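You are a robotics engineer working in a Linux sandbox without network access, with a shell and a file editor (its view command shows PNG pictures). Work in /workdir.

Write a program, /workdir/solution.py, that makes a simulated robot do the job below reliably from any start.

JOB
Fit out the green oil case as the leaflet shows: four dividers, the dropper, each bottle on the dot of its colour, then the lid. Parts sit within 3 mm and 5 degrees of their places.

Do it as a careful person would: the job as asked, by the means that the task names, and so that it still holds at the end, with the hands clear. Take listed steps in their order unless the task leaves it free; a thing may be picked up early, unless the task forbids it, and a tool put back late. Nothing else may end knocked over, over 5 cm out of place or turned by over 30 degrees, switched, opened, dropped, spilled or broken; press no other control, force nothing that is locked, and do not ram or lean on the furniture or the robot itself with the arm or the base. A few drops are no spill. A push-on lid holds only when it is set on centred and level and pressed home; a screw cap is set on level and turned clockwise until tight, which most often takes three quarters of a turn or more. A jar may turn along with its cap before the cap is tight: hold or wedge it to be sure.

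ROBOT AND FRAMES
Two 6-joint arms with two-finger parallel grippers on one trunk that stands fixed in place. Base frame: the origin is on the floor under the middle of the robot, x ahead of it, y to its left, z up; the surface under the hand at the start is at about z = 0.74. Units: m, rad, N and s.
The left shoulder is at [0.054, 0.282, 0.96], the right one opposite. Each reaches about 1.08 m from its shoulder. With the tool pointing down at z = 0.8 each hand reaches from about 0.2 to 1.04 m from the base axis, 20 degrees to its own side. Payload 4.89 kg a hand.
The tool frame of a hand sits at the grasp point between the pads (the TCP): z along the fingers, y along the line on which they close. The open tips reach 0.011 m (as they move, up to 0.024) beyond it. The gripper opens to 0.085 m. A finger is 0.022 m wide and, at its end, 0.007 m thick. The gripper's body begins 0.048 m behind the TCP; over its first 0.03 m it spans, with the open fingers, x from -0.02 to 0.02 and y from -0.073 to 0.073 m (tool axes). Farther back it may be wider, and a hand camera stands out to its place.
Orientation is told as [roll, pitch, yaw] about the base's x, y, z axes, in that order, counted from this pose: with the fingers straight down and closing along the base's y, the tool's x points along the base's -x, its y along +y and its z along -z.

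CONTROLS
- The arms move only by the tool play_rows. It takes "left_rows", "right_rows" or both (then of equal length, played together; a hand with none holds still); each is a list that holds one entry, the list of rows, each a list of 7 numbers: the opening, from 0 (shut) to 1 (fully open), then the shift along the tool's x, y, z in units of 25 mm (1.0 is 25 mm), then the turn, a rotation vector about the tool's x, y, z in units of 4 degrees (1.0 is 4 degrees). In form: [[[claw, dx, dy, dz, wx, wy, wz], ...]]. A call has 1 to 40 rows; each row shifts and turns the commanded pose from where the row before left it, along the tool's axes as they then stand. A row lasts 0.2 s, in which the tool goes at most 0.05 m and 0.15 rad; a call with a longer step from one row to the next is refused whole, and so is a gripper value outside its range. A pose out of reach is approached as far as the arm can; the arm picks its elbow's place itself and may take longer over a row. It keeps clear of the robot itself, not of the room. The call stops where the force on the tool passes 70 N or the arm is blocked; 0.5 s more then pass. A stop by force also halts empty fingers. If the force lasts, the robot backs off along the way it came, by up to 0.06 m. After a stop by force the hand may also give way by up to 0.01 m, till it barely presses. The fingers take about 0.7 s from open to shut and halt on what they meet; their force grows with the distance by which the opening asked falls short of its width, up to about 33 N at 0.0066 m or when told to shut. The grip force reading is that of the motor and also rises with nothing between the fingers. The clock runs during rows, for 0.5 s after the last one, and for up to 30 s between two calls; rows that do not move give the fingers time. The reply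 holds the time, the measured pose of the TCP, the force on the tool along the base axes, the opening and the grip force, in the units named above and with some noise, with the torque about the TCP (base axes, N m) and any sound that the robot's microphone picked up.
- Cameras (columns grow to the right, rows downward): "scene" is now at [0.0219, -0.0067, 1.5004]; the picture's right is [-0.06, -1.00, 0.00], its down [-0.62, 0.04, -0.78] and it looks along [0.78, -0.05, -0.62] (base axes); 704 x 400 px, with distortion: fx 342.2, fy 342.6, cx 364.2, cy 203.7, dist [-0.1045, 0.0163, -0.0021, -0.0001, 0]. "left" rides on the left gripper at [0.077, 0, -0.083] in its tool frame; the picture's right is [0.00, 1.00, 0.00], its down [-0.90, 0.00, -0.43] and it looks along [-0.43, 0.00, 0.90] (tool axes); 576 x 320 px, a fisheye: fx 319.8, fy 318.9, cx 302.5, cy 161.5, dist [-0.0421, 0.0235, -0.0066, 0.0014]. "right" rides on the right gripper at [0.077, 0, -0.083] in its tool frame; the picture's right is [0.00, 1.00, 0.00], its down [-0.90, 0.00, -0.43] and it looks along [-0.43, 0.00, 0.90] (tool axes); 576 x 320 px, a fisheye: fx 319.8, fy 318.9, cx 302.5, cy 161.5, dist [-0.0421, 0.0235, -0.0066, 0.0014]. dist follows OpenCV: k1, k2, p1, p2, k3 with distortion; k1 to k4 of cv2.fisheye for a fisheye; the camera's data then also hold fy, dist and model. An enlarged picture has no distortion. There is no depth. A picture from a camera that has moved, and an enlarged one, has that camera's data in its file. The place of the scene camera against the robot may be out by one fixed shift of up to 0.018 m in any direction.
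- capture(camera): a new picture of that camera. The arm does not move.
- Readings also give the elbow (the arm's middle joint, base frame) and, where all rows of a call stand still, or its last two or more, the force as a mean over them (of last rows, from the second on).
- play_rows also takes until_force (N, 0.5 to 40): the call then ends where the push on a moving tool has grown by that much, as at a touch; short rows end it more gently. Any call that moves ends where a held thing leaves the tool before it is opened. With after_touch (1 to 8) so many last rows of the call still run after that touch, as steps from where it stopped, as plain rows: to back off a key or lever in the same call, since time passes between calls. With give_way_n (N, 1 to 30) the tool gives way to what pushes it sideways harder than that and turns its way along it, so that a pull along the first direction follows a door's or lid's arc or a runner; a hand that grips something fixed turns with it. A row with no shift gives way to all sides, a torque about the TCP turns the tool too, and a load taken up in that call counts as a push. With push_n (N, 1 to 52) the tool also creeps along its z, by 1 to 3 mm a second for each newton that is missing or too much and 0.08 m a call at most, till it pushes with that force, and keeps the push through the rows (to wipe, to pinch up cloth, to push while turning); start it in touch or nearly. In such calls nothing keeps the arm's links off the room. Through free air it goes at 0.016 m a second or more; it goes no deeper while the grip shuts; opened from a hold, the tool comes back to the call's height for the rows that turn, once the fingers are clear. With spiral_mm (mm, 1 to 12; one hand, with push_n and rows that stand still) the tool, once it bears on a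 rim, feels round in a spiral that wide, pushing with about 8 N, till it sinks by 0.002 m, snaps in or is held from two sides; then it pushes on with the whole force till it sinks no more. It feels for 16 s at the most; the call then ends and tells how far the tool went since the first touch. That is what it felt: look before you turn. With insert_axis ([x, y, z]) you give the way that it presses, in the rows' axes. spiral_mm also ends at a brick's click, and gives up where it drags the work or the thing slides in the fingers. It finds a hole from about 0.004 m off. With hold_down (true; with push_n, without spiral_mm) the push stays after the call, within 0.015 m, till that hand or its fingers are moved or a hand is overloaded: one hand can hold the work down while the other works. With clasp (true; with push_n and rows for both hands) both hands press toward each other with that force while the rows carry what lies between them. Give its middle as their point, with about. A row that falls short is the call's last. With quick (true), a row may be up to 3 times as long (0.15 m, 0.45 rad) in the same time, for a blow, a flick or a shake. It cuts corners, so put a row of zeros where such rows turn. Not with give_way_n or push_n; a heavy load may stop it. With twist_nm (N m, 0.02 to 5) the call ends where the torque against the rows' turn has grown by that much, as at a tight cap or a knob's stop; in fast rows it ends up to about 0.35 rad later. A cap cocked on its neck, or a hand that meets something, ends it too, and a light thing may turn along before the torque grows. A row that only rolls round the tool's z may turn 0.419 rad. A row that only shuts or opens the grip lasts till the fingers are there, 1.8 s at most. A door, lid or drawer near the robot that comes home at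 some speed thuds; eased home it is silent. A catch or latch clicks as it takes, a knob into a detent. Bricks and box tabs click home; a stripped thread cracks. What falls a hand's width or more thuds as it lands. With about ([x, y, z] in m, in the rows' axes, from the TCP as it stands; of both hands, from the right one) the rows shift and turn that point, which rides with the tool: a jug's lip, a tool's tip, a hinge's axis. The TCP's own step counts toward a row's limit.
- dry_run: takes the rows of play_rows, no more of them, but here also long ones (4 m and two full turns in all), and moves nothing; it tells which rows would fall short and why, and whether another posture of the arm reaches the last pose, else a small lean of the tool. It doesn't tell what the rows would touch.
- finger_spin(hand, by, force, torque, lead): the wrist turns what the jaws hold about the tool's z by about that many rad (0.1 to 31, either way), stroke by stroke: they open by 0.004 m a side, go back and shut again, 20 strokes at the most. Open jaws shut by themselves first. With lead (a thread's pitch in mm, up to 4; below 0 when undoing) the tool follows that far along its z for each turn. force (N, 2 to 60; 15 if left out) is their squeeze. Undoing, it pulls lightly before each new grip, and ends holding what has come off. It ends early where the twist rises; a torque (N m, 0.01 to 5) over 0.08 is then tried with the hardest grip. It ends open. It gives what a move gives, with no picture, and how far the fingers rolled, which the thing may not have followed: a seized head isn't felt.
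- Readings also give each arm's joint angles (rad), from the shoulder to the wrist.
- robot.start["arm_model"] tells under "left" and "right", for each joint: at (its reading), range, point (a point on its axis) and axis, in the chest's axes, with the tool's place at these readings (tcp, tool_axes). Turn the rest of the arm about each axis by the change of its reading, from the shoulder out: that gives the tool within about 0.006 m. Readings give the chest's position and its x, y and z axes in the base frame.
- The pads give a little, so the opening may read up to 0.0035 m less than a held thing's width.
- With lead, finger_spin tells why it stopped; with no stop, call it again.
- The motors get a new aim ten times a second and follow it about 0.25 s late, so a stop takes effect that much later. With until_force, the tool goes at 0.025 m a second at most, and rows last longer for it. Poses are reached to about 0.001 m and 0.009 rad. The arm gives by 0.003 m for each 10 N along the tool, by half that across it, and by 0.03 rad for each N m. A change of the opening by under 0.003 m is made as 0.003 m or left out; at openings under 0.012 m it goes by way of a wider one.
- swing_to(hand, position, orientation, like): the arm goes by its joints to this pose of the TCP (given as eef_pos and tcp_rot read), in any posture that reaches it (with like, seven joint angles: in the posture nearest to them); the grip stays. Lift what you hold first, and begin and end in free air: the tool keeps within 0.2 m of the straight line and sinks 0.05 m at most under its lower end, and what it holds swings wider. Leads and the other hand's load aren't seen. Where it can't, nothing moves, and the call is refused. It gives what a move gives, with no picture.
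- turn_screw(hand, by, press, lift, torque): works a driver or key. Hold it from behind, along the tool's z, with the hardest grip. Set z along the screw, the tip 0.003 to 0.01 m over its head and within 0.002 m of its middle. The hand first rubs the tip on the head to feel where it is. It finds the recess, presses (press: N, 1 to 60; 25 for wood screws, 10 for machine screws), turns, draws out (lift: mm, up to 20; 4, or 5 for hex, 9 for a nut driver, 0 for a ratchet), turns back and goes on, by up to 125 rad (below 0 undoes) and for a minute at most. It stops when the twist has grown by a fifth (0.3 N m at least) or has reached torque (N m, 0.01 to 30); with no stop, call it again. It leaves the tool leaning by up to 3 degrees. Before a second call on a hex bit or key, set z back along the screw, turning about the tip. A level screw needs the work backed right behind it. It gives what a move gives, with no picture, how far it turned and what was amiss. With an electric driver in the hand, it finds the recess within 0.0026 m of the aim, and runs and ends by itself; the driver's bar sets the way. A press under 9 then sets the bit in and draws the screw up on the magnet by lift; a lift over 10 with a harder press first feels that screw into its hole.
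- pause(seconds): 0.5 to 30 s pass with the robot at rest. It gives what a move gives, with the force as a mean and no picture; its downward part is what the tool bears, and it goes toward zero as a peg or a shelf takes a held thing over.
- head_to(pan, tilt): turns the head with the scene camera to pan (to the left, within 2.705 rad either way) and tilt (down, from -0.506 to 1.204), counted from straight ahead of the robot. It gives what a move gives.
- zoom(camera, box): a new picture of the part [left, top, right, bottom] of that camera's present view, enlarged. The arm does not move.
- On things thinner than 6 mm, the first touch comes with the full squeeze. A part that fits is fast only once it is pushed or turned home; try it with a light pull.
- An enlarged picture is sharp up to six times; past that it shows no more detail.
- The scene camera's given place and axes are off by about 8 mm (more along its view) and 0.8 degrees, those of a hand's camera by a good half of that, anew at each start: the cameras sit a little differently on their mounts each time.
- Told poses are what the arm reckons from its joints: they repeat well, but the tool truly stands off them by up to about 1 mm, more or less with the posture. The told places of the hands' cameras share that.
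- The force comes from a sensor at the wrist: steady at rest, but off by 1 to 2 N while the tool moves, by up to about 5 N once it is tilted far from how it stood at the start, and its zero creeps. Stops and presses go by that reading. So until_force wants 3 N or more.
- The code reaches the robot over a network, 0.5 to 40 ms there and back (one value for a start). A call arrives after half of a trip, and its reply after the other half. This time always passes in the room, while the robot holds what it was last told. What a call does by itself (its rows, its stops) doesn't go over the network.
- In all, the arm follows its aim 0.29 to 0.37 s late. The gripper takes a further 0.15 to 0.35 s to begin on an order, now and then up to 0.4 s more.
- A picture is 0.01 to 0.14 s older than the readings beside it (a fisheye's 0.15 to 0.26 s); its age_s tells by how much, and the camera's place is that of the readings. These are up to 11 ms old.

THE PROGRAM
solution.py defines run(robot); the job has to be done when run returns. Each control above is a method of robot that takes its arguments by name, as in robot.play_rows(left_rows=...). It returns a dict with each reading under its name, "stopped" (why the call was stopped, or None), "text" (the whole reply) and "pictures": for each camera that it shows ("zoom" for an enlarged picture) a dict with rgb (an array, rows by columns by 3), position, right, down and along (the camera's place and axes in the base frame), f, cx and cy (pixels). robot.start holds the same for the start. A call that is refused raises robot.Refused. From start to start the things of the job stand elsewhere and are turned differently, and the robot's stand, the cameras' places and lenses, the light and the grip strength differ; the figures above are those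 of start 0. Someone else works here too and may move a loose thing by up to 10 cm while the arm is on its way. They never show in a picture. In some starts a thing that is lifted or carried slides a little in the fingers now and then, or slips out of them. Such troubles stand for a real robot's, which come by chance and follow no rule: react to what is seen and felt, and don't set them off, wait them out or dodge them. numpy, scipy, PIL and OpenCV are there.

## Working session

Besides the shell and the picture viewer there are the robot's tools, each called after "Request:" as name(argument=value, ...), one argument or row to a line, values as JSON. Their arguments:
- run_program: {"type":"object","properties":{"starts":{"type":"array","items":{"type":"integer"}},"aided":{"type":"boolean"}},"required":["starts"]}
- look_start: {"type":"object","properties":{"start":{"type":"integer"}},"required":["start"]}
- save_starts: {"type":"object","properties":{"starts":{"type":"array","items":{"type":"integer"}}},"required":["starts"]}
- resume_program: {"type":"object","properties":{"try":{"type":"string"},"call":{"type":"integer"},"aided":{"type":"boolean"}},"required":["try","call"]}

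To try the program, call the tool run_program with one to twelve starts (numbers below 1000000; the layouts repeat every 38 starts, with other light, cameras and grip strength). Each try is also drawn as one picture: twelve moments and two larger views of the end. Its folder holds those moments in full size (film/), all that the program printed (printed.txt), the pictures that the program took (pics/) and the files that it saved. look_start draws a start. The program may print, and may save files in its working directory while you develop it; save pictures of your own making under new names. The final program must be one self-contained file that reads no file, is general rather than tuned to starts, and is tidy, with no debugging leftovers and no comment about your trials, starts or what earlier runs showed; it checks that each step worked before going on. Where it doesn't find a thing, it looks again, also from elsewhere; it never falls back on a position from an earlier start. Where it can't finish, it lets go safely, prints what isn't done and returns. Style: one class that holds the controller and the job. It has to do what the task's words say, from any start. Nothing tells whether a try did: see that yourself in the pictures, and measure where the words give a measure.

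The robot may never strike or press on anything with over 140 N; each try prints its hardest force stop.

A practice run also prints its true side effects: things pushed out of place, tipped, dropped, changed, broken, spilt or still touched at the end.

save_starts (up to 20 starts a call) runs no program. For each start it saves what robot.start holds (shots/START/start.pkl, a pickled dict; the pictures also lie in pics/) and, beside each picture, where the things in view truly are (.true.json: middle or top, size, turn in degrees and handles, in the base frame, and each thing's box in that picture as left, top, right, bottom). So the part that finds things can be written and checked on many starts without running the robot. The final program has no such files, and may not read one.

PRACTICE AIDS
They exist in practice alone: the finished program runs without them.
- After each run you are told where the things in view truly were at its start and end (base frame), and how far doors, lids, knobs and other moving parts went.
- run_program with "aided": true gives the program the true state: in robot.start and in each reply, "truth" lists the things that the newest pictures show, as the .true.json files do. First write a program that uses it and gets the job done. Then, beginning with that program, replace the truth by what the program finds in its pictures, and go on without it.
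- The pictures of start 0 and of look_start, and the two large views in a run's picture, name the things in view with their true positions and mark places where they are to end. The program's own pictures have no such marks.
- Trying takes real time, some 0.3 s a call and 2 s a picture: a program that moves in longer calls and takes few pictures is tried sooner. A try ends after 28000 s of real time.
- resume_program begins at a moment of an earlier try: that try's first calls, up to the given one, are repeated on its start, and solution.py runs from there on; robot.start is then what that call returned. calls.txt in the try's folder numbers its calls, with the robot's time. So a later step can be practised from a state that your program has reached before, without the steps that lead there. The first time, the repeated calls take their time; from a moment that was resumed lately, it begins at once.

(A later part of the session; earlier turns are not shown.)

```bash
cd /workdir/dev/src; cat a_geo.py b_models.py c_vision.py
```

```text
"""Fits out the oil case: four dividers, the dropper, nine bottles, the lid."""
from functools import lru_cache
from itertools import product
from types import SimpleNamespace

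import cv2
import numpy as np
from numpy.linalg import inv, norm
from scipy.ndimage import gaussian_filter, gaussian_filter1d
from scipy.optimize import least_squares
from scipy.spatial import ConvexHull
from scipy.spatial.transform import Rotation

MM, DEG = 0.001, np.pi / 180
X, Y, Z = np.eye(3)
DOWN = np.diag([-1.0, 1.0, -1.0])
TABLE = 0.74


# ---------------------------------------------------------------- frames

def turn(vector):
    """The rotation matrix of a rotation vector, or of a stack of them."""
    x, y, z = np.moveaxis(np.asarray(vector, float), -1, 0)
    cross = np.stack([0 * x, -z, y, z, 0 * x, -x, -y, x, 0 * x], -1).reshape(*x.shape, 3, 3)
    size = norm(vector, axis=-1)[..., None, None] / np.pi
    return np.eye(3) + np.sinc(size) * cross + np.sinc(size / 2) ** 2 / 2 * cross @ cross


def rotvec(T):
    return Rotation.from_matrix(T[..., :3, :3]).as_rotvec()


def unit(v):
    return v / (norm(v, axis=-1, keepdims=True) + 1e-12)


def frame(p=(0, 0, 0), R=np.eye(3)):
    """One pose, or a stack of poses, as 4 x 4 matrices."""
    p = np.asarray(p, float)
    T = np.zeros(np.broadcast_shapes(p.shape[:-1], R.shape[:-2]) + (4, 4))
    T[..., :3, :3], T[..., :3, 3], T[..., 3, 3] = R, p, 1
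    return T


def carry(T, points):
    points = np.asarray(points, float)
    if T.ndim == 2:
        return points @ T[:3, :3].T + T[:3, 3]
    return points @ T[..., :3, :3].swapaxes(-1, -2) + T[..., None, :3, 3]


def nudged(T, step):
    """T shifted by step[:3] and turned about its own origin by step[3:], in base axes."""
    return frame(T[..., :3, 3] + step[..., :3], turn(step[..., 3:]) @ T[..., :3, :3])


def raised(T, height):
    return frame(T[..., :3, 3] + height * Z, T[..., :3, :3])


def levelled(T):
    """T set flat on the table."""
    return frame((T[0, 3], T[1, 3], TABLE), turn(Z * np.arctan2(T[1, 0], T[0, 0])))


def angle(a, b):
    return np.arccos(np.clip(np.sum(unit(a) * unit(b), -1), -1, 1))


# ---------------------------------------------------------------- shapes, given in mm

def box(xs, ys, zs):
    return np.array(list(product(xs, ys, zs)), float)


def drum(*rings, at=(0, 0), sides=24):
    """Corners of a body of revolution about z from its rings (height, radius)."""
    a = np.arange(sides) * 2 * np.pi / sides
    return np.vstack([np.c_[at[0] + r * np.cos(a), at[1] + r * np.sin(a), np.full(sides, z)] for z, r in rings])


def ring(centre, radius):
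    return centre + radius * drum((0, 1), sides=8)


def solid(corners):
    """A convex solid: its corners, hull and bounding planes, in metres."""
    corners = corners * MM
    hull = ConvexHull(corners)
    _, first = np.unique(hull.equations.round(5) + 0.0, axis=0, return_index=True)
    middle = (corners.min(0) + corners.max(0)) / 2
    return SimpleNamespace(corners=corners, hull=hull, planes=hull.equations[first], middle=middle,
                           radius=norm(corners - middle, axis=1).max())


def pierce(body, origins, ways, grow):
    """Where rays enter and leave a solid, in lengths of their ways."""
    gap = body.planes[:, :3] @ origins.T + body.planes[:, 3:] - grow
    rate = body.planes[:, :3] @ ways.T
    rate = np.where(abs(rate) < 1e-9, 1e-9, rate)
    t = -gap / rate
    return np.where(rate < 0, t, -np.inf).max(0), np.where(rate > 0, t, np.inf).min(0)


def inside(solids, points, grow=0.0):
    return np.any([(points @ s.planes[:, :3].T + s.planes[:, 3]).max(1) < grow for s in solids], 0)


def skin(body, spacing, rng):
    """Points spread evenly over a solid's surface, with their normals."""
    a, b, c = body.corners[body.hull.simplices].transpose(1, 0, 2)
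    area = np.cumsum(norm(np.cross(b - a, c - a), axis=1) / 2)
    k = np.searchsorted(area, np.arange(0.5, area[-1] / spacing ** 2) * spacing ** 2)
    u, v = np.sqrt(rng.random((len(k), 1))), rng.random((len(k), 1))
    return a[k] * (1 - u) + b[k] * u * (1 - v) + c[k] * u * v, body.hull.equations[k, :3]


def creases(body, spacing):
    """Points along a solid's edges: place, direction and the normals of the two faces."""
    hull = body.hull
    for i, j in product(range(len(hull.simplices)), range(3)):
        normals = hull.equations[[i, hull.neighbors[i, j]], :3]
        if i < hull.neighbors[i, j] and normals[0] @ normals[1] < 0.9999:
            a, b = body.corners[np.delete(hull.simplices[i], j)]
            count = max(1, round(norm(b - a) / spacing))
            for k in range(count):
                yield a + (b - a) * (k + 0.5) / count, unit(b - a), *normals


def shape(parts, grain, is_round=False):
    """A model made of (material, corners) parts, with probes on its surface and edges.

    Parts without a material take up room but are not looked for in pictures.
    """
    rng = np.random.default_rng(0)
    solids = [solid(corners) for _, corners in parts]
    probes, edges = [], []
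    for (material, _), body in zip(parts, solids):
        if material is None:
            continue
        points, normals = skin(body, 1.5 * grain * MM, rng)
        if len(points):
            bare = ~inside(solids, points + normals * 0.5 * MM)
            probes += [(p, n, MATERIALS.index(material)) for p, n in zip(points[bare], normals[bare])]
        lines = np.array(list(creases(body, grain * MM)))
        place, _, first, second = lines.transpose(1, 0, 2)
        alike = [other for (kind, _), other in zip(parts, solids) if kind == material]
        buried = inside(solids, place + unit(first + second) * 0.3 * MM)
        for a, b in ((first, second), (second, first)):
            buried |= inside(alike, place + a * 0.3 * MM - unit(b - a * np.sum(a * b, 1, keepdims=True)) * 0.15 * MM)
        edges += list(lines[~buried])
    points, normals, materials = map(np.array, zip(*[probes[k] for k in rng.permutation(len(probes))]))
    edges = rng.permutation(edges)
    return SimpleNamespace(solids=solids, corners=np.vstack([s.corners for s in solids]), edges=edges,
                           sharp=np.sum(edges[:, 2] * edges[:, 3], 1) < 0.6, points=points, normals=normals,
                           materials=materials, parts=parts, round=is_round, plain=parts[0][0] in ("pale", "dark"))


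# ---------------------------------------------------------------- the things of the job

# Colours of the materials, relative to the bare table top. Dividers shine when they lie flat.
PALETTE = {
    "teal": (0.25, 0.75, 0.78), "blue": (0.33, 0.58, 1.03), "purple": (0.62, 0.45, 0.86),
    "orange": (1.12, 0.64, 0.27), "yellow": (1.12, 0.99, 0.28), "green": (0.38, 0.78, 0.38),
    "white": (1.15, 1.15, 1.15), "pink": (1.05, 0.68, 0.84), "red": (1.02, 0.29, 0.28),
    "label": (1.05, 1.04, 1.04), "glass": (0.3, 0.2, 0.17), "rubber": (0.2, 0.2, 0.21), "tube": (1.0, 1.01, 1.03),
    "wood": (0.9, 0.76, 0.54), "shell": (0.6, 0.76, 0.6),
    "mat": (0.63, 0.71, 0.79), "paper": (1.0, 1.0, 0.97), "print": (0.36, 0.5, 0.35),
    "pale": [(0.68, 0.54, 0.37), (1.0, 0.8, 0.57)], "dark": [(0.34, 0.25, 0.19), (0.6, 0.46, 0.38), (0.76, 0.66, 0.61)],
}
MATERIALS = list(PALETTE)

# The dots in the case, in the leaflet's order. The case's frame lies on the table under the
# middle dot, with x toward the dropper's channel.
DOTS = {colour: (36 - 36 * (k % 3), 40 - 40 * (k // 3)) for k, colour in enumerate(MATERIALS[:9])}


def case_parts():
    wood = [box((-59.5, 83.5), (-65.5, 65.5), (0, 6))]
    wood += [box(xs, (-64, 64), (0, 39)) for xs in ((-59.5, -52.6), (52.5, 59.4), (79.5, 83.5))]
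    shell = [box(xs, (-70.5, 70.5), (0, 29)) for xs in ((-64.5, -59.5), (83.5, 88.5))]
    for side in (1, -1):
        for xs, inner in (((-59.5, 59.4), 58.5), ((59.4, 83.5), 61.5)):
            wood.append(np.vstack([box(xs, (inner * side, 65.5 * side), (0, 37.5)),
                                   box(xs, (inner * side, 63.7 * side), (39,))]))
        wood.append(box((59.6, 79.3), (24 * side, 51.5 * side), (6, 47.4)))
        shell.append(box((-64.5, 88.5), (65.5 * side, 70.5 * side), (0, 29)))
    return ([("wood", corners) for corners in wood] + [("shell", corners) for corners in shell]
            + [(colour, drum((6, 11.5), (6.4, 11.5), at=at)) for colour, at in DOTS.items()])


def divider_parts(material):
    """A comb with chamfered corners: pale ones have their notches up, dark ones down."""
    end, notch, up = (55, 18, 1) if material == "pale" else (61, 20, -1)

    def plate(left, right, height):
        outline = ((left, 0), (right, 0), (left, height - 1.6 * np.sign(height)), (right, height - 1.6 * np.sign(height)),
                   (left + 1.6, height), (right - 1.6, height))
        return material, np.array([(x, y, z) for x, z in outline for y in (-1.5, 1.5)])
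    teeth = ((-end, -notch - 2), (-notch + 2, notch - 2), (notch + 2, end))
    return [plate(-end, end, -15 * up)] + [plate(left, right, 15 * up) for left, right in teeth]


def bottle_parts(colour):
    return [("glass", drum((-29.5, 10.8), (-25.4, 12.7))), ("label", drum((-25.4, 12.7), (-9.3, 12.7))),
            (colour, drum((-9.3, 12.7), (-0.1, 12.7))), ("glass", drum((-0.1, 12.7), (2.5, 12.7), (5.5, 11.2), (12.5, 6.8))),
            (colour, drum((12.5, 9.8), (28.4, 9.8), (29.5, 8.7)))]


def dropper_parts():
    """The dropper along z, bulb up."""
    return [("rubber", drum((14, 6.3), (42, 6.3), (44.5, 4.9), (46, 2))), ("white", drum((2, 8), (14, 8))),
            ("tube", drum((2, 3.3), (-38, 3.3), (-46, 1.5)))]


def lid_parts():
    return [("shell", box((-76.5, 76.5), (-70.5, 70.5), (0, 45))), ("wood", drum((45, 8), (50, 7))),
            ("wood", drum((50, 7), (55, 11), (63, 11), (65, 9)))]


def tray_parts():
    """The mat on which the bottles are laid out."""
    bars = [box((x - 20, x + 20), (-80, 80), (8, 16)) for x in (-80, 0, 80)]
    saddles = [box((24 * side, 51 * side), (-133, -113), (8, 22)) for side in (1, -1)]
    return [("mat", corners) for corners in [box((-130, 130), (-143, 95), (0, 8))] + bars + saddles]


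# Where the dividers stand in their rack, and where the dropper lies if it is in its saddles on the tray.
SLOTS = [frame((x * MM, 0, 23 * MM), turn(Z * 90 * DEG)) for x in (-120, -93, -66, -39)]
SADDLES = [frame((0, -123 * MM, 22 * MM), turn(Y * side * 90 * DEG)) for side in (1, -1)]


def rack_parts(filled=False):
    """The mat with the clips that hold the dividers."""
    clips = [box((x - 5.5, x + 5.5), (y - 7, y + 7), (8, 16)) for x in (-120, -93, -66, -39) for y in (-37, 37)]
    parts = [("mat", corners) for corners in [box((-128.5, 128.5), (-120, 120), (0, 8))] + clips]
    for slot, wood in zip(SLOTS * filled, ("pale", "pale", "dark", "dark")):
        parts += [(wood, carry(slot, corners * MM) / MM) for _, corners in divider_parts(wood)]
    return parts


def leaflet_parts():
    """The leaflet that leans back on its stand; it is known by its lowest row of drawings."""
    def sheet(outline, front=0):
        return np.array([(x, y, z) for y, z in outline for x in (front, 3)]) @ turn(Y * 30 * DEG).T + 5 * Z
    return [("paper", sheet(product((-210, 210), (0, 94)))), (None, sheet(product((-210, 210), (94, 300)))),
            ("print", sheet(product((-63, -137.7), (10, 78.7)), -0.3)),
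            ("print", sheet([(120, 87), (63.7, 71.3), (63.7, 52.7), (82.7, 11), (139, 28), (139, 46.3)], -0.3)),
            (None, box((3, 150), (-210, 210), (0, 4)))]


def room_parts():
    """What else stands on the table (a tub and a folded shirt), and the walls, from under the yellow cloth in the tub."""
    return ([box((-115, 120), (-145, 140), (0, 85)), box((-495, -265), (-130, 80), (0, 50))],
            [box((150, 900), (-900, 2000), (0, 1000)), box((-1200, 900), (1405, 2000), (0, 1000))])


def gripper_parts(width):
    """Fingers, linkage, body, camera and wrist in the tool's frame, at an opening in metres."""
    half, end = width / 2 / MM, fingertip(width) / MM
    parts = [box((-37.5, 37.5), (-42.5, 42.5), (-64, -150)), drum((-150, 46), (-300, 58), sides=12),
             np.vstack([box((37, 86), (-24, 24), (-82, -125)), box((37, 100), (-24, 24), (-100, -125))])]
    for side in (1, -1):
        def level(reach, y0, y1, z):
            return box((-reach, reach), (side * y0, side * y1), (z,))
        parts += [np.vstack([level(11, half, half + 7, end), level(11, half, half + 7, end - 37.5)]),
                  np.vstack([level(7.5, half + 5, half + 11, end - 6), level(7.5, half + 5, half + 13, end - 10),
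                             level(14, half + 2, half + 32, end - 48)]),
                  np.vstack([level(19.5, half + 1, half + 16, end - 38), level(19.5, half + 1, half + 32, end - 52),
                             level(19.5, 8, 63 + half / 5, -66), level(19.5, 8, 63 + half / 5, -95)])]
    return parts


def fingertip(width):
    """How far the tips reach beyond the TCP: the fingers swing on links as they close."""
    return np.sqrt(0.0575 ** 2 - (width / 2 - 0.0057) ** 2) - 0.033


# ---------------------------------------------------------------- pictures

BINS = (36, 36, 22)
CELLS = int(np.prod(BINS))


def colour_bins(rgb):
    """Sorts colours, given relative to the table's, into cells of hue, saturation and brightness."""
    r, g, b = np.moveaxis(rgb, -1, 0)
    level = np.maximum(r + g + b, 0) / 3 + 0.06
    axes = (np.arcsinh((r - g) / level / 0.25) / 0.16 + 18, np.arcsinh(((r + g) / 2 - b) / level / 0.25) / 0.16 + 18,
            np.log(level) / 0.15 + 17)
    return np.ravel_multi_index([a.astype(int) for a in axes], BINS, mode="clip")


def colour_density(bins):
    counts = np.bincount(bins.ravel(), minlength=CELLS).reshape(BINS) / bins.size
    return gaussian_filter(counts, 0.7).ravel()


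def material_densities(shade):
    """How each material may look under other light, colour cast, gloss and grain, and in shade down to this depth."""
    rng, count, out = np.random.default_rng(0), 60000, []
    for colours in PALETTE.values():
        rgb, dim = rng.choice(np.atleast_2d(colours), count), shade * rng.random((count, 1))
        rgb += (rgb - rgb.mean(1, keepdims=True)) * (rng.lognormal(0, 0.14, (count, 1)) - 1)
        rgb = np.maximum(rgb, 0) * rng.lognormal(0, 0.25, (count, 1)) * rng.lognormal(0, 0.03, (count, 3))
        rgb *= np.exp(-dim * (1 + rng.random((count, 1)) * (-0.15, 0.1, 0.5)))
        gloss = 0.006 * rng.lognormal(-2 * dim, 1.6)
        out.append(colour_density(colour_bins(np.sqrt(rgb ** 2 + gloss) + rng.normal(0, 0.008, (count, 3)))))
    return np.array(out, np.float32)


def table_colour(rgb, cast):
    """The colour of the bare table in a picture: its commonest bright, nearly neutral one."""
    pixels = cv2.resize(rgb, (96, 96), interpolation=cv2.INTER_AREA).reshape(-1, 3) + 1.0
    level = pixels.mean(1)
    bright = np.percentile(level, 85)
    tint = pixels / level[:, None]
    for width in (0.05, 0.035, 0.03):
        weight = np.exp(-0.5 * (norm(tint - cast, axis=1) / width) ** 2) * (level > 0.7 * bright)
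< truncated lines 321-394 >
...ect(view, poses[:, :3, 3])
        near = np.flatnonzero(in_picture(view, middle, -abs(probes).max() * view.f / np.maximum(depth[:, None], 0.1)))
        local = (inv(view.pose) @ poses[near]).astype(np.float32)
        x, y, z = (local[:, :3, :3] @ probes + local[:, :3, 3:]).transpose(1, 0, 2)
        eye = -unit(np.einsum("nij,ni->nj", local[:, :3, :3], local[:, :3, 3]))
        facing, first, second = np.split(eye @ normals, 3, 1)
        zoom, (height, width) = np.float32(view.f) / np.maximum(z, 0.01), bins.shape
        u, v = ((k * zoom + np.float32(middle + 0.5)).astype(np.int32) for k, middle in zip((x, y), view.centre))
        pixels = np.where((u >= 0) & (u < width) & (v >= 0) & (v < height), v * width + u, 0)
        cell = np.where(pixels > 0, bins.take(pixels), 2 * CELLS)
        colour = np.maximum(facing, 0) * view.odds[model.materials[:count], cell[:, :count]]
        outline = first * second < 0.06
        inner, outer = np.split(view.soft.take(pixels[:, count:], 1), 2, 2)
        step = np.sum((inner - outer) ** 2, 0)
        step = step / (step + 0.15 ** 2) * (cell[:, count:2 * count] < CELLS) - 0.25
        step *= outline & (cell[:, count:2 * count] < 2 * CELLS) & (cell[:, 2 * count:] < 2 * CELLS)
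        score[near] += colour.mean(1) + step.sum(1) / (outline.sum(1) + 3)
        if model.plain:
            weight = np.maximum(facing, 0) * (cell[:, :count] < 2 * CELLS)
            tones = view.soft.take(pixels[:, :count], 1)
            blots = np.sum((tones - np.sum(tones * weight, 2, keepdims=True) / (weight.sum(1, keepdims=True) + 1e-6)) ** 2, 0)
            score[near] -= np.sum(weight * blots / (blots + 0.25 ** 2), 1) / (weight.sum(1) + 3)
        seen[near] += np.mean(cell[:, :count] < 2 * CELLS, 1)
    return score / (seen + 1)


def seeds(model, tilts, swing, bases, views, cells, rng, count):
    """Resting poses that put some point of the model on a pixel of that point's colour."""
    out = []
    materials = np.unique(model.materials)
    for material in materials:
        weights = [np.maximum(view.odds[material][bins[::3, ::3]] - 0.3, 0).ravel() ** 2 / view.f ** 2
                   for view, bins in zip(views, cells)]
        total = sum(w.sum() for w in weights) + 1e-12
        for view, bins, weight in zip(views, cells, weights):
            n = int(count / len(materials) * weight.sum() / total)
            if n == 0:
                continue
            v, u = np.unravel_index(np.searchsorted(np.cumsum(weight, dtype=float), rng.random(n) * weight.sum(dtype=float)),
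                                    bins[::3, ::3].shape)
            ways = np.c_[(np.c_[u, v] * 3 - view.centre) / view.f, np.ones(n)] @ view.pose[:3, :3].T
            R = turn(Z * rng.uniform(-swing, swing, (n, 1)) * DEG) @ turn(X * rng.choice(tilts, (n, 1)) * DEG)
            anchor = np.einsum("nij,nj->ni", R, rng.choice(model.points[model.materials == material], n))
            height = TABLE + rng.choice(bases, n) * MM - (R[:, 2] @ model.corners.T).min(1) + anchor[:, 2]
            out.append(frame(view.pose[:3, 3] + ways * ((height - view.pose[2, 3]) / ways[:, 2])[:, None] - anchor, R))
    poses = np.concatenate(out) if out else np.zeros((0, 4, 4))
    return poses[in_work_area(poses)]


def climb(model, poses, freedom, views, cells, rng, keep=24):
    """Lets the likeliest poses wander toward better scores; returns distinct ones, best first."""
    size = np.ptp(model.corners, axis=0).max()
    marks = np.vstack([np.eye(3) * size / 2, np.zeros(3)])[2 * model.round:]
    score = rough_score(model, poses, views, cells, 2 * MM + 0.04 * size, 100)
    for scale in (1, 0.7, 0.5, 0.3, 0.2, 0.1, 0):
        order = np.argsort(-score)[:400]
        places, chosen = carry(poses[order], marks), []
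        while len(order) and len(chosen) < keep:
            chosen.append(order[0])
            far = norm(places - places[0], axis=2).max(1) > 0.15 * size
            order, places = order[far], places[far]
        poses, score = poses[chosen], score[chosen]
        if scale:
            steps = rng.normal(0, 1, (len(poses), 30, 6)) * rng.random((len(poses), 30, 1)) * freedom * scale
            steps[:, 0] = 0
            poses = nudged(np.repeat(poses, 30, 0), steps.reshape(-1, 6))
            score = rough_score(model, poses, views, cells, 1.5 * MM + 0.04 * size * scale, 200)
            keep = max(6, keep - 4)
    return poses, score


def told_pose(picture):
    axes = np.array([picture["right"], picture["down"], picture["along"]]).T
    return frame(picture["position"], Rotation.from_matrix(axes).as_matrix())


def project(view, points):
    """Pixels and depths of base-frame points."""
    local = carry(inv(view.pose), points)
    depth = np.maximum(local[..., 2], 0.01)
    return view.f * local[..., :2] / depth[..., None] + view.centre, depth


def in_picture(view, pixels, border=3):
    return np.all((pixels >= border) & (pixels < np.array(view.image.shape[1::-1]) - 1 - border), -1)


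def hidden(model, pose, points, view, blockers):
    """Which points on a model are hidden by itself or by (solids, pose, growth) blockers."""
    out, eye = ~in_picture(view, project(view, points)[0]), view.pose[:3, 3]
    others = [blocker for blocker in view.blockers + blockers if blocker[0] is not model.solids]
    for solids, pose, grow in [(model.solids, pose, -0.15 * MM)] + others:
        if out.all():
            break
        back = inv(pose)
        start = carry(back, points)
        way = carry(back, eye) - start
        length, lead = np.sum(way * way, 1), np.sum(start * way, 1)
        middles, radii = np.array([body.middle for body in solids]), np.array([[body.radius + abs(grow)] for body in solids])
        ahead = middles @ way.T - lead
        t = np.clip(ahead / length, 0, 1)
        apart = np.sum(middles ** 2, 1)[:, None] - 2 * middles @ start.T + np.sum(start ** 2, 1) - t * (2 * ahead - t * length)
        for body, near in zip(solids, (apart < radii ** 2) & ~out):
            if near.any():
                enter, leave = pierce(body, start[near], way[near], grow)
                out[near] |= np.maximum(enter, 0) < np.minimum(leave, 1)
    return out


def agreement(model, pose, views, blockers, likely):
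    """The share of the model's visible skin that shows its colours, few-probed materials counting up,
    and the share that is of one even tone."""
    seen, hits = np.zeros((2, len(MATERIALS)))
    even = 0
    for view in views:
        points = carry(pose, model.points[:600])
        facing = np.sum(model.normals[:600] @ pose[:3, :3].T * unit(view.pose[:3, 3] - points), 1) > 0.25
        facing[facing] = ~hidden(model, pose, points[facing], view, blockers)
        if facing.any():
            u, v = project(view, points[facing])[0].round().astype(int).T
            materials, tones = model.materials[:600][facing], np.log(view.soft.reshape(3, *view.bins.shape)[:, v, u] + 0.1)
            np.add.at(seen, materials, 1)
            np.add.at(hits, materials, likely[materials, view.bins[v, u]])
            even += np.sum(abs(tones - np.median(tones, 1, keepdims=True)).max(0) < 0.2)
    weight = np.sqrt(seen)
    return np.exp(weight @ np.log((hits + 1) / (seen + 1)) / (weight.sum() + 1e-9)), (even + 1) / (seen.sum() + 1)


def edge_marks(model, pose, view, blockers, reach):
    """The model's visible edge points, each with the nearest steps in colour across it."""
    eye = carry(inv(pose), view.pose[:3, 3])
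    facing = np.sum(model.edges[:, 2:] * unit(eye - model.edges[:, :1]), 2) > 0.06 * model.sharp[:, None]
    edges = model.edges[np.where(model.sharp, facing.any(1), facing[:, 0] ^ facing[:, 1])]
    edges = edges[~hidden(model, pose, carry(pose, edges[:, 0]), view, blockers)]
    points = carry(pose, edges[:, 0])
    pixels, depth = project(view, points)
    along = project(view, carry(pose, edges[:, 0] + edges[:, 1] * MM))[0] - pixels
    keep = norm(along, axis=1) > 0.2 * MM * view.f / depth
    if keep.sum() < 4:
        return None
    points, pixels, depth, along = points[keep], pixels[keep], depth[keep], unit(along[keep])
    across = along[:, ::-1] * (-1, 1)
    size = depth / view.f
    blur = max(0.22 * MM, 0.8 * np.median(size))
    step = 0.7 * blur
    offsets = np.arange(-np.ceil(reach / step) - 2, np.ceil(reach / step) + 3) * step
    line = pixels[:, None] + across[:, None] * (offsets / size[:, None])[..., None]
    profile = sum(cv2.remap(view.image, (line + along[:, None] * k * (blur / size)[:, None, None]).astype(np.float32),
                            None, cv2.INTER_LINEAR, borderMode=cv2.BORDER_REPLICATE) for k in (-3, -1.5, 0, 1.5, 3)) / 5
    change = norm(gaussian_filter1d(profile, blur / step, axis=1, order=1, mode="nearest"), axis=2)
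    change *= 2.5 * np.hypot(blur, 1.5 * size[:, None]) / step
    before, here, after = change[:, :-2], change[:, 1:-1], change[:, 2:]
    peak = np.where((here >= before) & (here > after), here, 0)
    place = offsets[1:-1] + step * 0.5 * (before - after) / np.minimum(before - 2 * here + after, -1e-9)
    best = np.argsort(-peak * np.exp(-(offsets[1:-1] / reach) ** 2), axis=1)[:, :5]
    peak = np.take_along_axis(peak, best, 1)
    slope = np.sum(across * (pixels - view.centre), 1) / view.f
    way = np.c_[across, -slope] @ view.pose[:3, :3].T
    outward = np.sign(np.sum(edges[keep, 2:].sum(1) @ pose[:3, :3].T * way, 1))
    return SimpleNamespace(local=edges[keep, 0], pixels=pixels, across=across, size=size, outward=outward,
                           rows=np.c_[way, np.cross(points - pose[:3, 3], way)],
                           place=np.where(peak > 0, np.take_along_axis(place, best, 1), 0),
                           strength=peak ** 2 / (peak ** 2 + 0.12 ** 2) * (peak / (peak.max(1, keepdims=True) + 1e-9)) ** 0.3)


def matched(place, strength, offsets, width):
    """For predicted edge offsets: where the picture has the edges, and how surely."""
    weight = strength * np.exp(-0.5 * ((place - offsets[:, None]) / width[:, None]) ** 2)
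    return np.sum(weight ** 2 * place, 1) / (np.sum(weight ** 2, 1) + 1e-12), weight.max(1)


def belief(shift, tilt, R=np.eye(3)):
    """The information matrix of a pose known to these mm and degrees along the axes R."""
    axes = np.kron(np.eye(2), R[:3, :3])
    return axes @ np.diag(np.r_[np.ones(3) * shift * MM, np.ones(3) * tilt * DEG] ** -2.0) @ axes.T


def view_slack(view, point):
    """The covariance of the step by which one view may misplace a thing at a point."""
    ray = point - view.pose[:3, 3]
    slack = inv(belief(0.2 + 0.6 * norm(ray), 0.25))
    slack[:3, :3] += np.outer(ray, ray) * 0.01 ** 2
    return slack


def fit_edges(model, guess, trust, views, blockers, reach, start=None):
    """Moves the model from a guess, held by `trust`, until its edges lie on those in the views."""
    rng = np.random.default_rng(0)
    pose, offsets = guess if start is None else start, np.zeros((len(views), 6))
    slacks = [view_slack(view, guess[:3, 3]) for view in views]
    for span in (reach, max(reach / 2, 2 * MM), 2 * MM):
        marks = [edge_marks(model, pose, view, blockers, span) for view in views]
        found = [(m, slack, offset) for m, slack, offset in zip(marks, slacks, offsets) if m is not None]
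        if not found:
            return SimpleNamespace(pose=guess, support=0.0, clarity=0.0, count=0, marks=marks, info=trust)
        rows, place, strength = (np.concatenate([getattr(m, key) for m, _, _ in found]) for key in ("rows", "place", "strength"))
        moved = np.r_[pose[:3, 3] - guess[:3, 3], rotvec(pose @ inv(guess))]
        step = np.zeros(6)
        if span > 2 * MM:
            some = rng.permutation(len(rows))[:250]
            for scale in (span / 2, span / 3, span / 5):
                spread = inv(trust + rows.T @ rows / len(rows) * 3 / scale ** 2 + belief(reach / MM, 10))
                steps = np.vstack([step, rng.multivariate_normal(step, spread, 500)]).astype(np.float32)
                miss = rows[some].astype(np.float32) @ steps.T - place[some].T[..., None].astype(np.float32)
                hits = (strength[some].T[..., None] / (1 + (miss * np.float32(3 / scale)) ** 2)).max(0).mean(0)
                step = steps[np.argmax(60 * hits - 0.5 * np.sum((steps + moved) @ trust * (steps + moved), 1))]
        for width in np.geomspace(span / 5, 0.3 * MM, 10):
            terms = []
            for m, slack, offset in found:
                noise = np.hypot(0.15 * MM, 0.3 * m.size)
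                target, weight = matched(m.place, m.strength, m.rows @ (step + offset), np.hypot(width, noise))
                weight = weight / noise ** 2 * min(0.5, 40 / len(noise))
                # Blur lets a thing look a little fatter or thinner all round, which says nothing of its place.
                swell = weight * m.outward
                weighted = m.rows.T * weight - np.outer(swell @ m.rows, swell) / (weight.sum() + (0.07 * MM) ** -2)
                soften = inv(np.eye(6) + weighted @ m.rows @ slack)
                terms.append((soften @ weighted @ m.rows, soften @ weighted @ target))
            info = trust + sum(stiffness for stiffness, _ in terms)
            step = np.linalg.solve(info, sum(pull for _, pull in terms) - trust @ moved)
            for (_, slack, offset), (stiffness, pull) in zip(found, terms):
                offset[:] = slack @ (pull - stiffness @ step)
        pose = nudged(pose, step)
    for m, _, offset in found:
        m.target, m.weight = matched(m.place, m.strength, m.rows @ (step + offset), np.hypot(0.4 * MM, 0.6 * m.size))
    support = np.concatenate([m.weight for m, _, _ in found]).mean()
    clarity = np.average([m.weight.mean() for m, _, _ in found], weights=[min(len(m.weight), 80) for m, _, _ in found])
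    return SimpleNamespace(pose=pose, support=support, clarity=clarity, count=len(rows), marks=marks, info=(info + info.T) / 2)


def camera_error(sightings, trust):
    """How a camera really sits on its mount, from (view, edge marks, pose) of things at rest.

    Returns the correction, in the axes of what carries the camera, and the step by which the
    poses, held by `trust`, are out.
    """
    origin = (inv(sightings[0][0].carrier) @ sightings[0][0].told)[:3, 3]

    def correction(x):
        return nudged(frame(origin), x[:6]) @ frame(-origin)

    def misses(x):
        out = [x[:3] / (8 * MM), x[3:6] / (0.7 * DEG), np.linalg.cholesky(trust).T @ x[6:]]
        for view, m, pose in sightings:
            moved = SimpleNamespace(pose=view.carrier @ correction(x) @ inv(view.carrier) @ view.told, f=view.f, centre=view.centre)
            off = np.sum((project(moved, carry(nudged(pose, x[6:]), m.local))[0] - m.pixels) * m.across, 1) * m.size - m.target
            out.append(off / (0.2 * MM) * np.sqrt(m.weight * min(1, 40 / len(off)) / np.hypot(1, off / MM)))
        return np.concatenate(out)

    x = least_squares(misses, np.zeros(12), x_scale=MM).x
    return correction(x), x[6:]
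```

```bash
cd /workdir/dev/src; sed -n 38,120p c_vision.py | head -85; cat d1_things.py d2_arm.py
```

```text
    bright = np.percentile(level, 85)
    tint = pixels / level[:, None]
    for width in (0.05, 0.035, 0.03):
        weight = np.exp(-0.5 * (norm(tint - cast, axis=1) / width) ** 2) * (level > 0.7 * bright)
        cast = (weight @ tint + 100 * cast) / (weight.sum() + 100)
    return cast * (weight @ level + 100 * bright) / (weight.sum() + 100)


def likely_cells(densities):
    """For each material, the colour cells that hold nearly all of its looks."""
    ranked = -np.sort(-densities, axis=1)
    return densities >= ranked[np.arange(len(ranked)), np.sum(np.cumsum(ranked, 1) < 0.985, 1), None]


def read_colours(view, densities, likely):
    """Gives the view, for each material and colour cell, the log odds for it against the rest.

    A second run of cells stands for pixels that other things explain, a last one for hidden pixels.
    """
    soft = cv2.GaussianBlur(view.image, (0, 0), 0.8)
    view.soft, view.bins = soft.reshape(-1, 3).T.copy(), colour_bins(soft).astype(np.int32)
    rest = 0.6 * colour_density(view.bins) + 0.4 * densities.mean(0) + 1e-7
    odds = np.clip(np.log(0.15 + 0.85 * densities / rest), np.where(likely, 0, -2), 2.5)
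    view.odds = np.c_[odds, np.minimum(odds, -0.5), np.zeros(len(odds))].astype(np.float32)


def silhouette(view, corners, margin):
    """The pixels that a convex body covers, with a margin."""
    mask = np.zeros(view.image.shape[:2], np.uint8)
    depth = carry(inv(view.pose), corners)[:, 2]
    if depth.max() > 0.02:
        hull = cv2.convexHull(np.clip(project(view, corners)[0], -4000, 4000).round().astype(np.int32))
        cv2.fillConvexPoly(mask, hull, 1)
        cv2.polylines(mask, [hull], True, 1, min(99, int(1 + 2 * margin * view.f / depth.max())))
    return mask > 0


def unexplained(model, view, things):
    """The view's colour cells, less the pixels that the robot or other things account for."""
    bins, own = view.bins.copy(), view.odds[np.unique(model.materials)].max(0)
    for solids, pose, _ in view.blockers:
        for body in solids if solids is not model.solids else ():
            bins[silhouette(view, carry(pose, body.corners), 3 * MM)] = 2 * CELLS
    for thing in things:
        if in_picture(view, project(view, carry(thing.pose, thing.model.corners))[0], -20).any():
            for (material, _), body in zip(thing.model.parts, thing.model.solids):
                spot = silhouette(view, carry(thing.pose, body.corners), 1.5 * MM) & (bins < CELLS)
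                if material is not None:
                    needed = np.maximum(own[bins[spot]] - 0.3, 0) if material == "mat" else 0
                    bins[spot] += CELLS * (view.odds[MATERIALS.index(material), bins[spot]] >= needed).astype(np.int32)
                elif body.corners[:, 2].min() > 0.05:
                    bins[spot] = 2 * CELLS
    return bins


def largest_patch(view, cells, height):
    """The middle and the area of the largest patch of these colours, taken to lie at a height."""
    _, _, stats, middles = cv2.connectedComponentsWithStats(cells[view.bins].astype(np.uint8))
    sizes = np.r_[0, stats[1:, cv2.CC_STAT_AREA]]
    way = view.pose[:3, :3] @ np.r_[(middles[sizes.argmax()] - view.centre) / view.f, 1]
    depth = (height - view.pose[2, 3]) / way[2]
    return view.pose[:3, 3] + way * depth, sizes.max() * (depth / view.f) ** 2


def in_work_area(poses):
    return (poses[..., 0, 3] > 0.44) & (poses[..., 0, 3] < 1.16) & (abs(poses[..., 1, 3]) < 0.575)


def rough_score(model, poses, views, cells, gap, count):
    """For each pose, how well the views bear it out: by the colours on the model's skin, by how even
    they are if it is plain, and by the contrast between the two sides of its outline, `gap` away from it."""
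    place, _, first, second = model.edges[:count].transpose(1, 0, 2)
    outward = unit(first + second) * gap
    probes = np.vstack([model.points[:count], place - outward, place + outward]).T.astype(np.float32)
    normals = np.vstack([model.normals[:count], first, second]).T.astype(np.float32)
    score, seen = np.zeros((2, len(poses)))
    for view, bins in zip(views, cells):
        middle, depth = project(view, poses[:, :3, 3])
        near = np.flatnonzero(in_picture(view, middle, -abs(probes).max() * view.f / np.maximum(depth[:, None], 0.1)))
        local = (inv(view.pose) @ poses[near]).astype(np.float32)
        x, y, z = (local[:, :3, :3] @ probes + local[:, :3, 3:]).transpose(1, 0, 2)
        eye = -unit(np.einsum("nij,ni->nj", local[:, :3, :3], local[:, :3, 3]))
        facing, first, second = np.split(eye @ normals, 3, 1)
# ---------------------------------------------------------------- ways to take hold

def grip(point, lean, depth, width, cost, spin=0, side=0, roll=0, grope=0):
    """A tool pose in a thing's frame, with a point of the thing `depth` mm behind the fingertips.

    The hand goes on by `grope` mm from there, unless it touches the ground first.
    """
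    R = turn(X * roll * DEG) @ turn(Z * spin * DEG) @ turn(Y * lean * DEG) @ DOWN
    back = np.array([side * MM, 0, fingertip(width * MM) - depth * MM])
    return SimpleNamespace(tool=frame(np.array(point) * MM - R @ back, R), width=width * MM, cost=cost, grope=grope * MM)


def side_grips(height, leans, bite, width, cost):
    """Grips on a round thing in which the pads reach no more than `bite` mm past its axis."""
    out = []
    for lean in np.outer(leans, (1, -1)).ravel():
        c, s = np.cos(lean * DEG), np.sin(lean * DEG)
        depth = max(3, (bite - 11 * abs(c)) / abs(s))
        side = np.sign(c * s) * max(0, 11 - (bite - depth * abs(s)) / max(abs(c), 0.01)) * (depth == 3)
        out.append(grip((0, 0, height), lean, depth, width, cost + 4 * (lean > 0), side=side))
    return out


def bottle_grips():
    cap = [grip((0, 0, z), lean, 4, 20, cost + 4 * (lean > 0)) for z, cost in ((19, 0), (23, 10)) for lean in (0, -15, 15)]
    cap += side_grips(19, (30, 37, 45, 53, 60), 9.5, 20, 0) + side_grips(21, (30, 45, 60), 7, 20, 20)
    cap += side_grips(21, (75, 90, 105, 120), 7, 20, 15)
    return cap + side_grips(-8, (45, 60, 75, 90, 105, 120, 135, 150), 8, 25, 5)


def dropper_grips():
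    collar = side_grips(8, (90, 75, 105), 5, 16, 0) + side_grips(8, (60, 120, 45, 135, 35, 145), 5.3, 16, 15)
    return collar + [g for z in (22, 34) for g in side_grips(z, (90, 70, 110, 50, 130), 4, 12.6, z)]


def divider_grips(end):
    """By its faces: near the middle or, failing that, at the very ends."""
    places = [(x, 0) for x in (0, 38, -38, end + 2, -end - 2, end + 7, -end - 7)] + [(0, lean) for lean in (-15, 15, -30, 30)]
    return [grip((x, 0, 5), lean, 3, 3, abs(x) + 40 * (abs(x) > end)) for x, lean in places]


def fallen_divider_grips(thing, pose):
    """From straight above: by both its edges, or, if it only leans, by the upper one so that the pads set it upright."""
    if not thing.model.plain or pose[2, 2] > 0.99:
        return []
    roll = np.arctan2(-pose[2, 1], pose[2, 2])
    across, up = np.abs([np.sin(roll), np.cos(roll)])
    if up > 0.65:
        return [grip((x, 0, 10 * np.sign(np.cos(roll))), 0, depth, 3 + 12 * across, abs(x) + 20 * (depth < 7), spin, roll=roll / DEG)
                for x in (0, 38, -38, 56, -56) for spin in (0, 180) for depth in (7, 3)]
    return [grip((x, 0, 0), 0, 15 * up + 1.5 * across - gap, 30 * across + 3 * up, 10 * gap + abs(abs(x) - 40), spin,
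                 roll=roll / DEG, grope=gap + 2) for x in (0, 26, -26, 40, -40, 52, -52) for spin in (0, 180) for gap in (2.5, 4.5)]


def case_grips():
    """On the partition or on one of the walls."""
    walls = [((56, 0, 29), 90, 0), ((-56, 0, 35), 90, 25), ((12, 62, 35), 0, 30), ((12, -62, 35), 0, 30)]
    return [grip(point, lean, 3, 7, cost, spin + flip)
            for point, spin, cost in walls for flip in (0, 180) for lean in (0, -15, 15, -30, 30)]


def lid_grips():
    return [grip((0, 0, 57), lean, 5, 22, lean ** 2 / 25, spin) for spin in range(0, 180, 30) for lean in (0, -15, 15, -30, 30, -45, 45)]


def new_thing(name, parts, grain, freedom, tilts=(0,), grips=(), seat=None, turns=1, swing=180):
    """A thing on the table.

    It rests at one of the `tilts`, is searched for in steps of `freedom` (mm, degrees), looks
    the same after each of so many `turns` about its z, and has its `seat` in the case's frame.
    """
    model = shape(parts, grain, turns > 2)
    return SimpleNamespace(name=name, model=model, tilts=tilts, swing=swing, grips=grips, seat=seat,
                           freedom=np.array(freedom) * np.repeat((MM, DEG), 3), flat=not any(freedom[3:5]),
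                           symmetry=frame(R=turn(Z * np.arange(turns)[:, None] * 2 * np.pi / turns)),
                           middle=(model.corners.min(0) + model.corners.max(0)) / 2, size=norm(np.ptp(model.corners, axis=0)) / 2,
                           pose=None, info=None, found=False, in_case=None, tries=0, lost=0, mirages=[])


def leaflet_steps():
    """The parts that go into the case, step by step; within a step their order is free."""
    def divider(material, at, spin):
        parts = divider_parts(material)
        return new_thing(f"{material} divider", parts, 1.5, (10, 10, 4, 2, 2, 10), (0, 90), divider_grips(parts[0][1].max()),
                         frame(np.array([*at, 21]) * MM, turn(Z * spin * DEG)), 2)

    bottles = [new_thing(f"{colour} bottle", bottle_parts(colour), 2, (7, 7, 5, 15, 15, 25), (0, 90, 50),
                         bottle_grips(), frame(np.array([*at, 36]) * MM), 24) for colour, at in DOTS.items()]
    dropper = new_thing("dropper", dropper_parts(), 1.5, (7, 7, 4, 5, 5, 20), (90,), dropper_grips(),
                        frame(np.array([69.4, 0, 46]) * MM, turn(-X * 90 * DEG)), 24)
    lid = new_thing("lid", lid_parts(), 3, (25, 25, 4, 3, 3, 20), (0,), lid_grips(), frame(np.array([12, 0, 29.5]) * MM), 2)
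    return [[divider("pale", (0, y), 0) for y in (20, -20)], [divider("dark", (x, 0), 90) for x in (18, -18)],
            [dropper], bottles[:3], bottles[3:6], bottles[6:], [lid]]


def stand_in(thing, pose):
    return SimpleNamespace(model=thing.model, pose=pose)


def righted(in_hand):
    """A divider's pose in the fingers once the pads have turned it parallel to them."""
    face = in_hand[:3, 1] * np.sign(in_hand[1, 1])
    return frame(in_hand[:3, 3] * (1, 0, 1), turn(unit(np.cross(face, Y)) * angle(face, Y)) @ in_hand[:3, :3])


def lookalikes(thing, pose, views):
    """Other poses in which a thing looks much the same: turned if it is large, else upside down or at another depth."""
    middle = frame(thing.middle)
    if thing.size > 0.1:
        return pose @ middle @ frame(R=turn(Z * np.arange(4)[:, None] * np.pi / 2)) @ inv(middle)
    ray = unit(sum(unit(pose[:3, 3] - view.pose[:3, 3]) for view in views))
    mirrored = frame(pose[:3, 3], (np.eye(3) - 2 * np.outer(ray, ray)) @ pose[:3, :3] * (1, -1, 1))
    return [mirrored, pose @ frame(R=turn(X * np.pi))] + [frame(ray * step * MM) @ pose for step in (-20, -8, 8, 20)]


def laid(thing, spot, R):
    """The pose in which a thing, turned by R, rests with its middle over a spot."""
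    return frame(spot - np.r_[R[:2] @ thing.middle, (thing.model.corners @ R[2]).min()], R)


def deviation(thing, pose, goal):
    """How far a pose is from a goal, in metres and radians, the thing's symmetry aside."""
    if thing.model.round:
        return norm(pose[:3, 3] - goal[:3, 3]), angle(pose[:3, 2], goal[:3, 2])
    return norm(pose[:3, 3] - goal[:3, 3]), norm(rotvec(inv(goal @ thing.symmetry) @ pose), axis=1).min()


# ---------------------------------------------------------------- the arms

HANDS = ("left", "right")
OTHER = {"left": "right", "right": "left"}
OPEN = 0.0853
UPPER, FORE, SIDE, WRIST, HAND = 0.425, 0.392, 0.134, 0.1, 0.242
SHOULDER = {"left": np.array([0.06, 0.42, 0.96]), "right": np.array([0.06, -0.42, 0.96])}
INWARD = {"left": -1, "right": 1}


def joints(hand, T):
    """Pan, shoulder, elbow, tool pitch, tool roll and spin for tool poses; NaN out of reach."""
    wrist = T[..., :3, 3] - HAND * T[..., :3, 2] - SHOULDER[hand]
    out = np.maximum(norm(wrist[..., :2], axis=-1), SIDE)
    pan = np.arctan2(wrist[..., 1], wrist[..., 0]) - np.arcsin(INWARD[hand] * SIDE / out)
    R = turn(-Z * pan[..., None]) @ T[..., :3, :3]
    pitch = np.arctan2(-R[..., 0, 2], -R[..., 2, 2])
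    roll = np.arcsin(np.clip(R[..., 1, 2], -1, 1))
    ahead = np.sqrt(out ** 2 - SIDE ** 2) - WRIST * np.cos(pitch)
    above = wrist[..., 2] + WRIST * np.sin(pitch)
    bend = (ahead ** 2 + above ** 2 - UPPER ** 2 - FORE ** 2) / (2 * UPPER * FORE)
    elbow = np.arccos(np.where(abs(bend) <= 1, bend, np.nan))
    shoulder = np.arctan2(ahead, above) - np.arctan2(FORE * np.sin(elbow), UPPER + FORE * np.cos(elbow))
    rest = (turn(Y * pitch[..., None]) @ turn(X * roll[..., None]) @ DOWN).swapaxes(-1, -2) @ R
    return np.stack([pan, shoulder, elbow, pitch, roll, np.arctan2(rest[..., 1, 0], rest[..., 0, 0])], -1)


def skeleton(hand, q):
    """The tool's pose at these joints, and the places of the elbow and the three wrist joints."""
    pan, shoulder, elbow, pitch, roll, spin = np.moveaxis(q[..., None], -2, 0)
    plane = turn(Z * pan)
    ahead, aside = plane[..., 0], plane[..., 1] * INWARD[hand] * SIDE
    bend = SHOULDER[hand] + UPPER * (ahead * np.sin(shoulder) + Z * np.cos(shoulder))
    first = bend + FORE * (ahead * np.sin(shoulder + elbow) + Z * np.cos(shoulder + elbow))
    last = first + aside + WRIST * (ahead * np.cos(pitch) - Z * np.sin(pitch))
    R = plane @ turn(Y * pitch) @ turn(X * roll) @ DOWN @ turn(Z * spin)
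    return frame(last + HAND * R[..., 2], R), np.stack([bend, first, first + aside, last], -2)


def reachable(q):
    return (q[..., 2] > 0.1) & (q[..., 2] < 2.6) & (abs(q[..., 5]) < 2.88) & (abs(q[..., 3:5]) < 1.1).all(-1)


def arm_solids(hand, tool):
    """Rough solids round the arm's links, in the base frame."""
    bend, first, second, last = skeleton(hand, np.nan_to_num(joints(hand, tool)))[1] / MM
    aside = second - first
    ball = drum((-60, 35), (0, 68), (60, 35), sides=8)
    links = ((SHOULDER[hand] / MM + aside, bend + aside), (bend + aside, bend), (bend, first), (first, second), (second, last))
    return [solid(np.vstack([a + ball, b + ball])) for a, b in links]


@lru_cache(maxsize=None)
def gripper_points(width_mm):
    """Points over the gripper's surface, stood off from it more the farther they are from the tips."""
    rng, out = np.random.default_rng(0), []
    steps = [(11, 4), (22, 8), (9, 4)] + [(3, 0), (5, 0.5), (8, 2)] * 2
    for corners, (spacing, margin) in zip(gripper_parts(width_mm * MM), steps):
        body = solid(corners)
        points, normals = skin(body, spacing * MM, rng)
        lines = np.array(list(creases(body, spacing * MM)))
        out += [points + normals * margin * MM, lines[:, 0] + unit(lines[:, 2] + lines[:, 3]) * margin * MM, body.corners]
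    return np.vstack(out).astype(np.float32)


def gap_points(width):
    """Points between the open fingertips, where nothing but the thing itself may be."""
    return box((-0.011, 0, 0.011), np.linspace(-width / 2, width / 2, 15), (fingertip(width),)).astype(np.float32)


# ---------------------------------------------------------------- the relief of the table

CELL, CORNER, EXTENT = 1.5 * MM, np.array([0.3, -0.9]), (670, 1200)


def relief(things):
    """The height above the table of the highest of these things, over a grid."""
    heights = np.zeros(EXTENT, np.float32)
    for thing in things:
        for body in thing.model.solids:
            corners = (carry(thing.pose, body.corners)[:, :2] - CORNER) / CELL
            i0, j0 = np.clip(corners.min(0).astype(int), 0, EXTENT)
            i1, j1 = np.clip(corners.max(0).astype(int) + 2, 0, EXTENT)
            cells = np.mgrid[i0:i1, j0:j1].reshape(2, -1).T
            feet = carry(inv(thing.pose), np.c_[CORNER + cells * CELL, np.full(len(cells), TABLE)])
            enter, leave = pierce(body, feet, thing.pose[2:3, :3], 0.0)
            patch = heights[i0:i1, j0:j1]
            np.maximum(patch, np.where(enter < leave, leave, 0).reshape(patch.shape), out=patch)
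    return heights


def widened(heights, margin):
    size = 2 * round(margin / CELL) + 1
    return cv2.dilate(heights, cv2.getStructuringElement(cv2.MORPH_ELLIPSE, (size, size)))


def settled(thing, poses, heights, rng):
    """Poses of a thing let down onto a relief, most of them rocked there until they lie as low as they can."""
    points = np.vstack([rng.choice(thing.model.corners, 60), thing.model.points[:180]]).astype(np.float32)
    levers = norm(np.cross(np.eye(3)[:, None], points), axis=2).max(1)
    levers = levers * rng.choice((1, 1, 1, 20), (len(poses), 1))
    level = np.full(len(poses), np.inf)
    for sway in np.r_[0, np.geomspace(12, 1.5, 16)] * MM:
        rocked = poses @ frame(R=turn(rng.normal(0, sway / levers) * (rng.random(levers.shape) < 0.5)))
        rocked = raised(rocked, -headroom([heights], rocked, points).T)
        middles = rocked[:, 2] @ np.r_[thing.middle, 1]
        poses, level = np.where((middles < level)[:, None, None], rocked, poses), np.minimum(middles, level)
    return poses


def headroom(maps, poses, points):
    """For each relief and pose, the least height of the points above the relief."""
    out = np.zeros((len(maps), len(poses)))
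    for k in range(0, len(poses), 200):
        T = poses[k:k + 200].astype(np.float32)
        x, y, z = (T[:, :3, :3] @ points.T + T[:, :3, 3:]).transpose(1, 0, 2)
        i, j = (np.clip(((v - float(v0)) / CELL + 0.5).astype(np.int32), 0, n - 1) for v, v0, n in zip((x, y), CORNER, EXTENT))
        for row, heights in zip(out, maps):
            row[k:k + 200] = (z - heights.take(i * EXTENT[1] + j)).min(1) - TABLE
    return out
```

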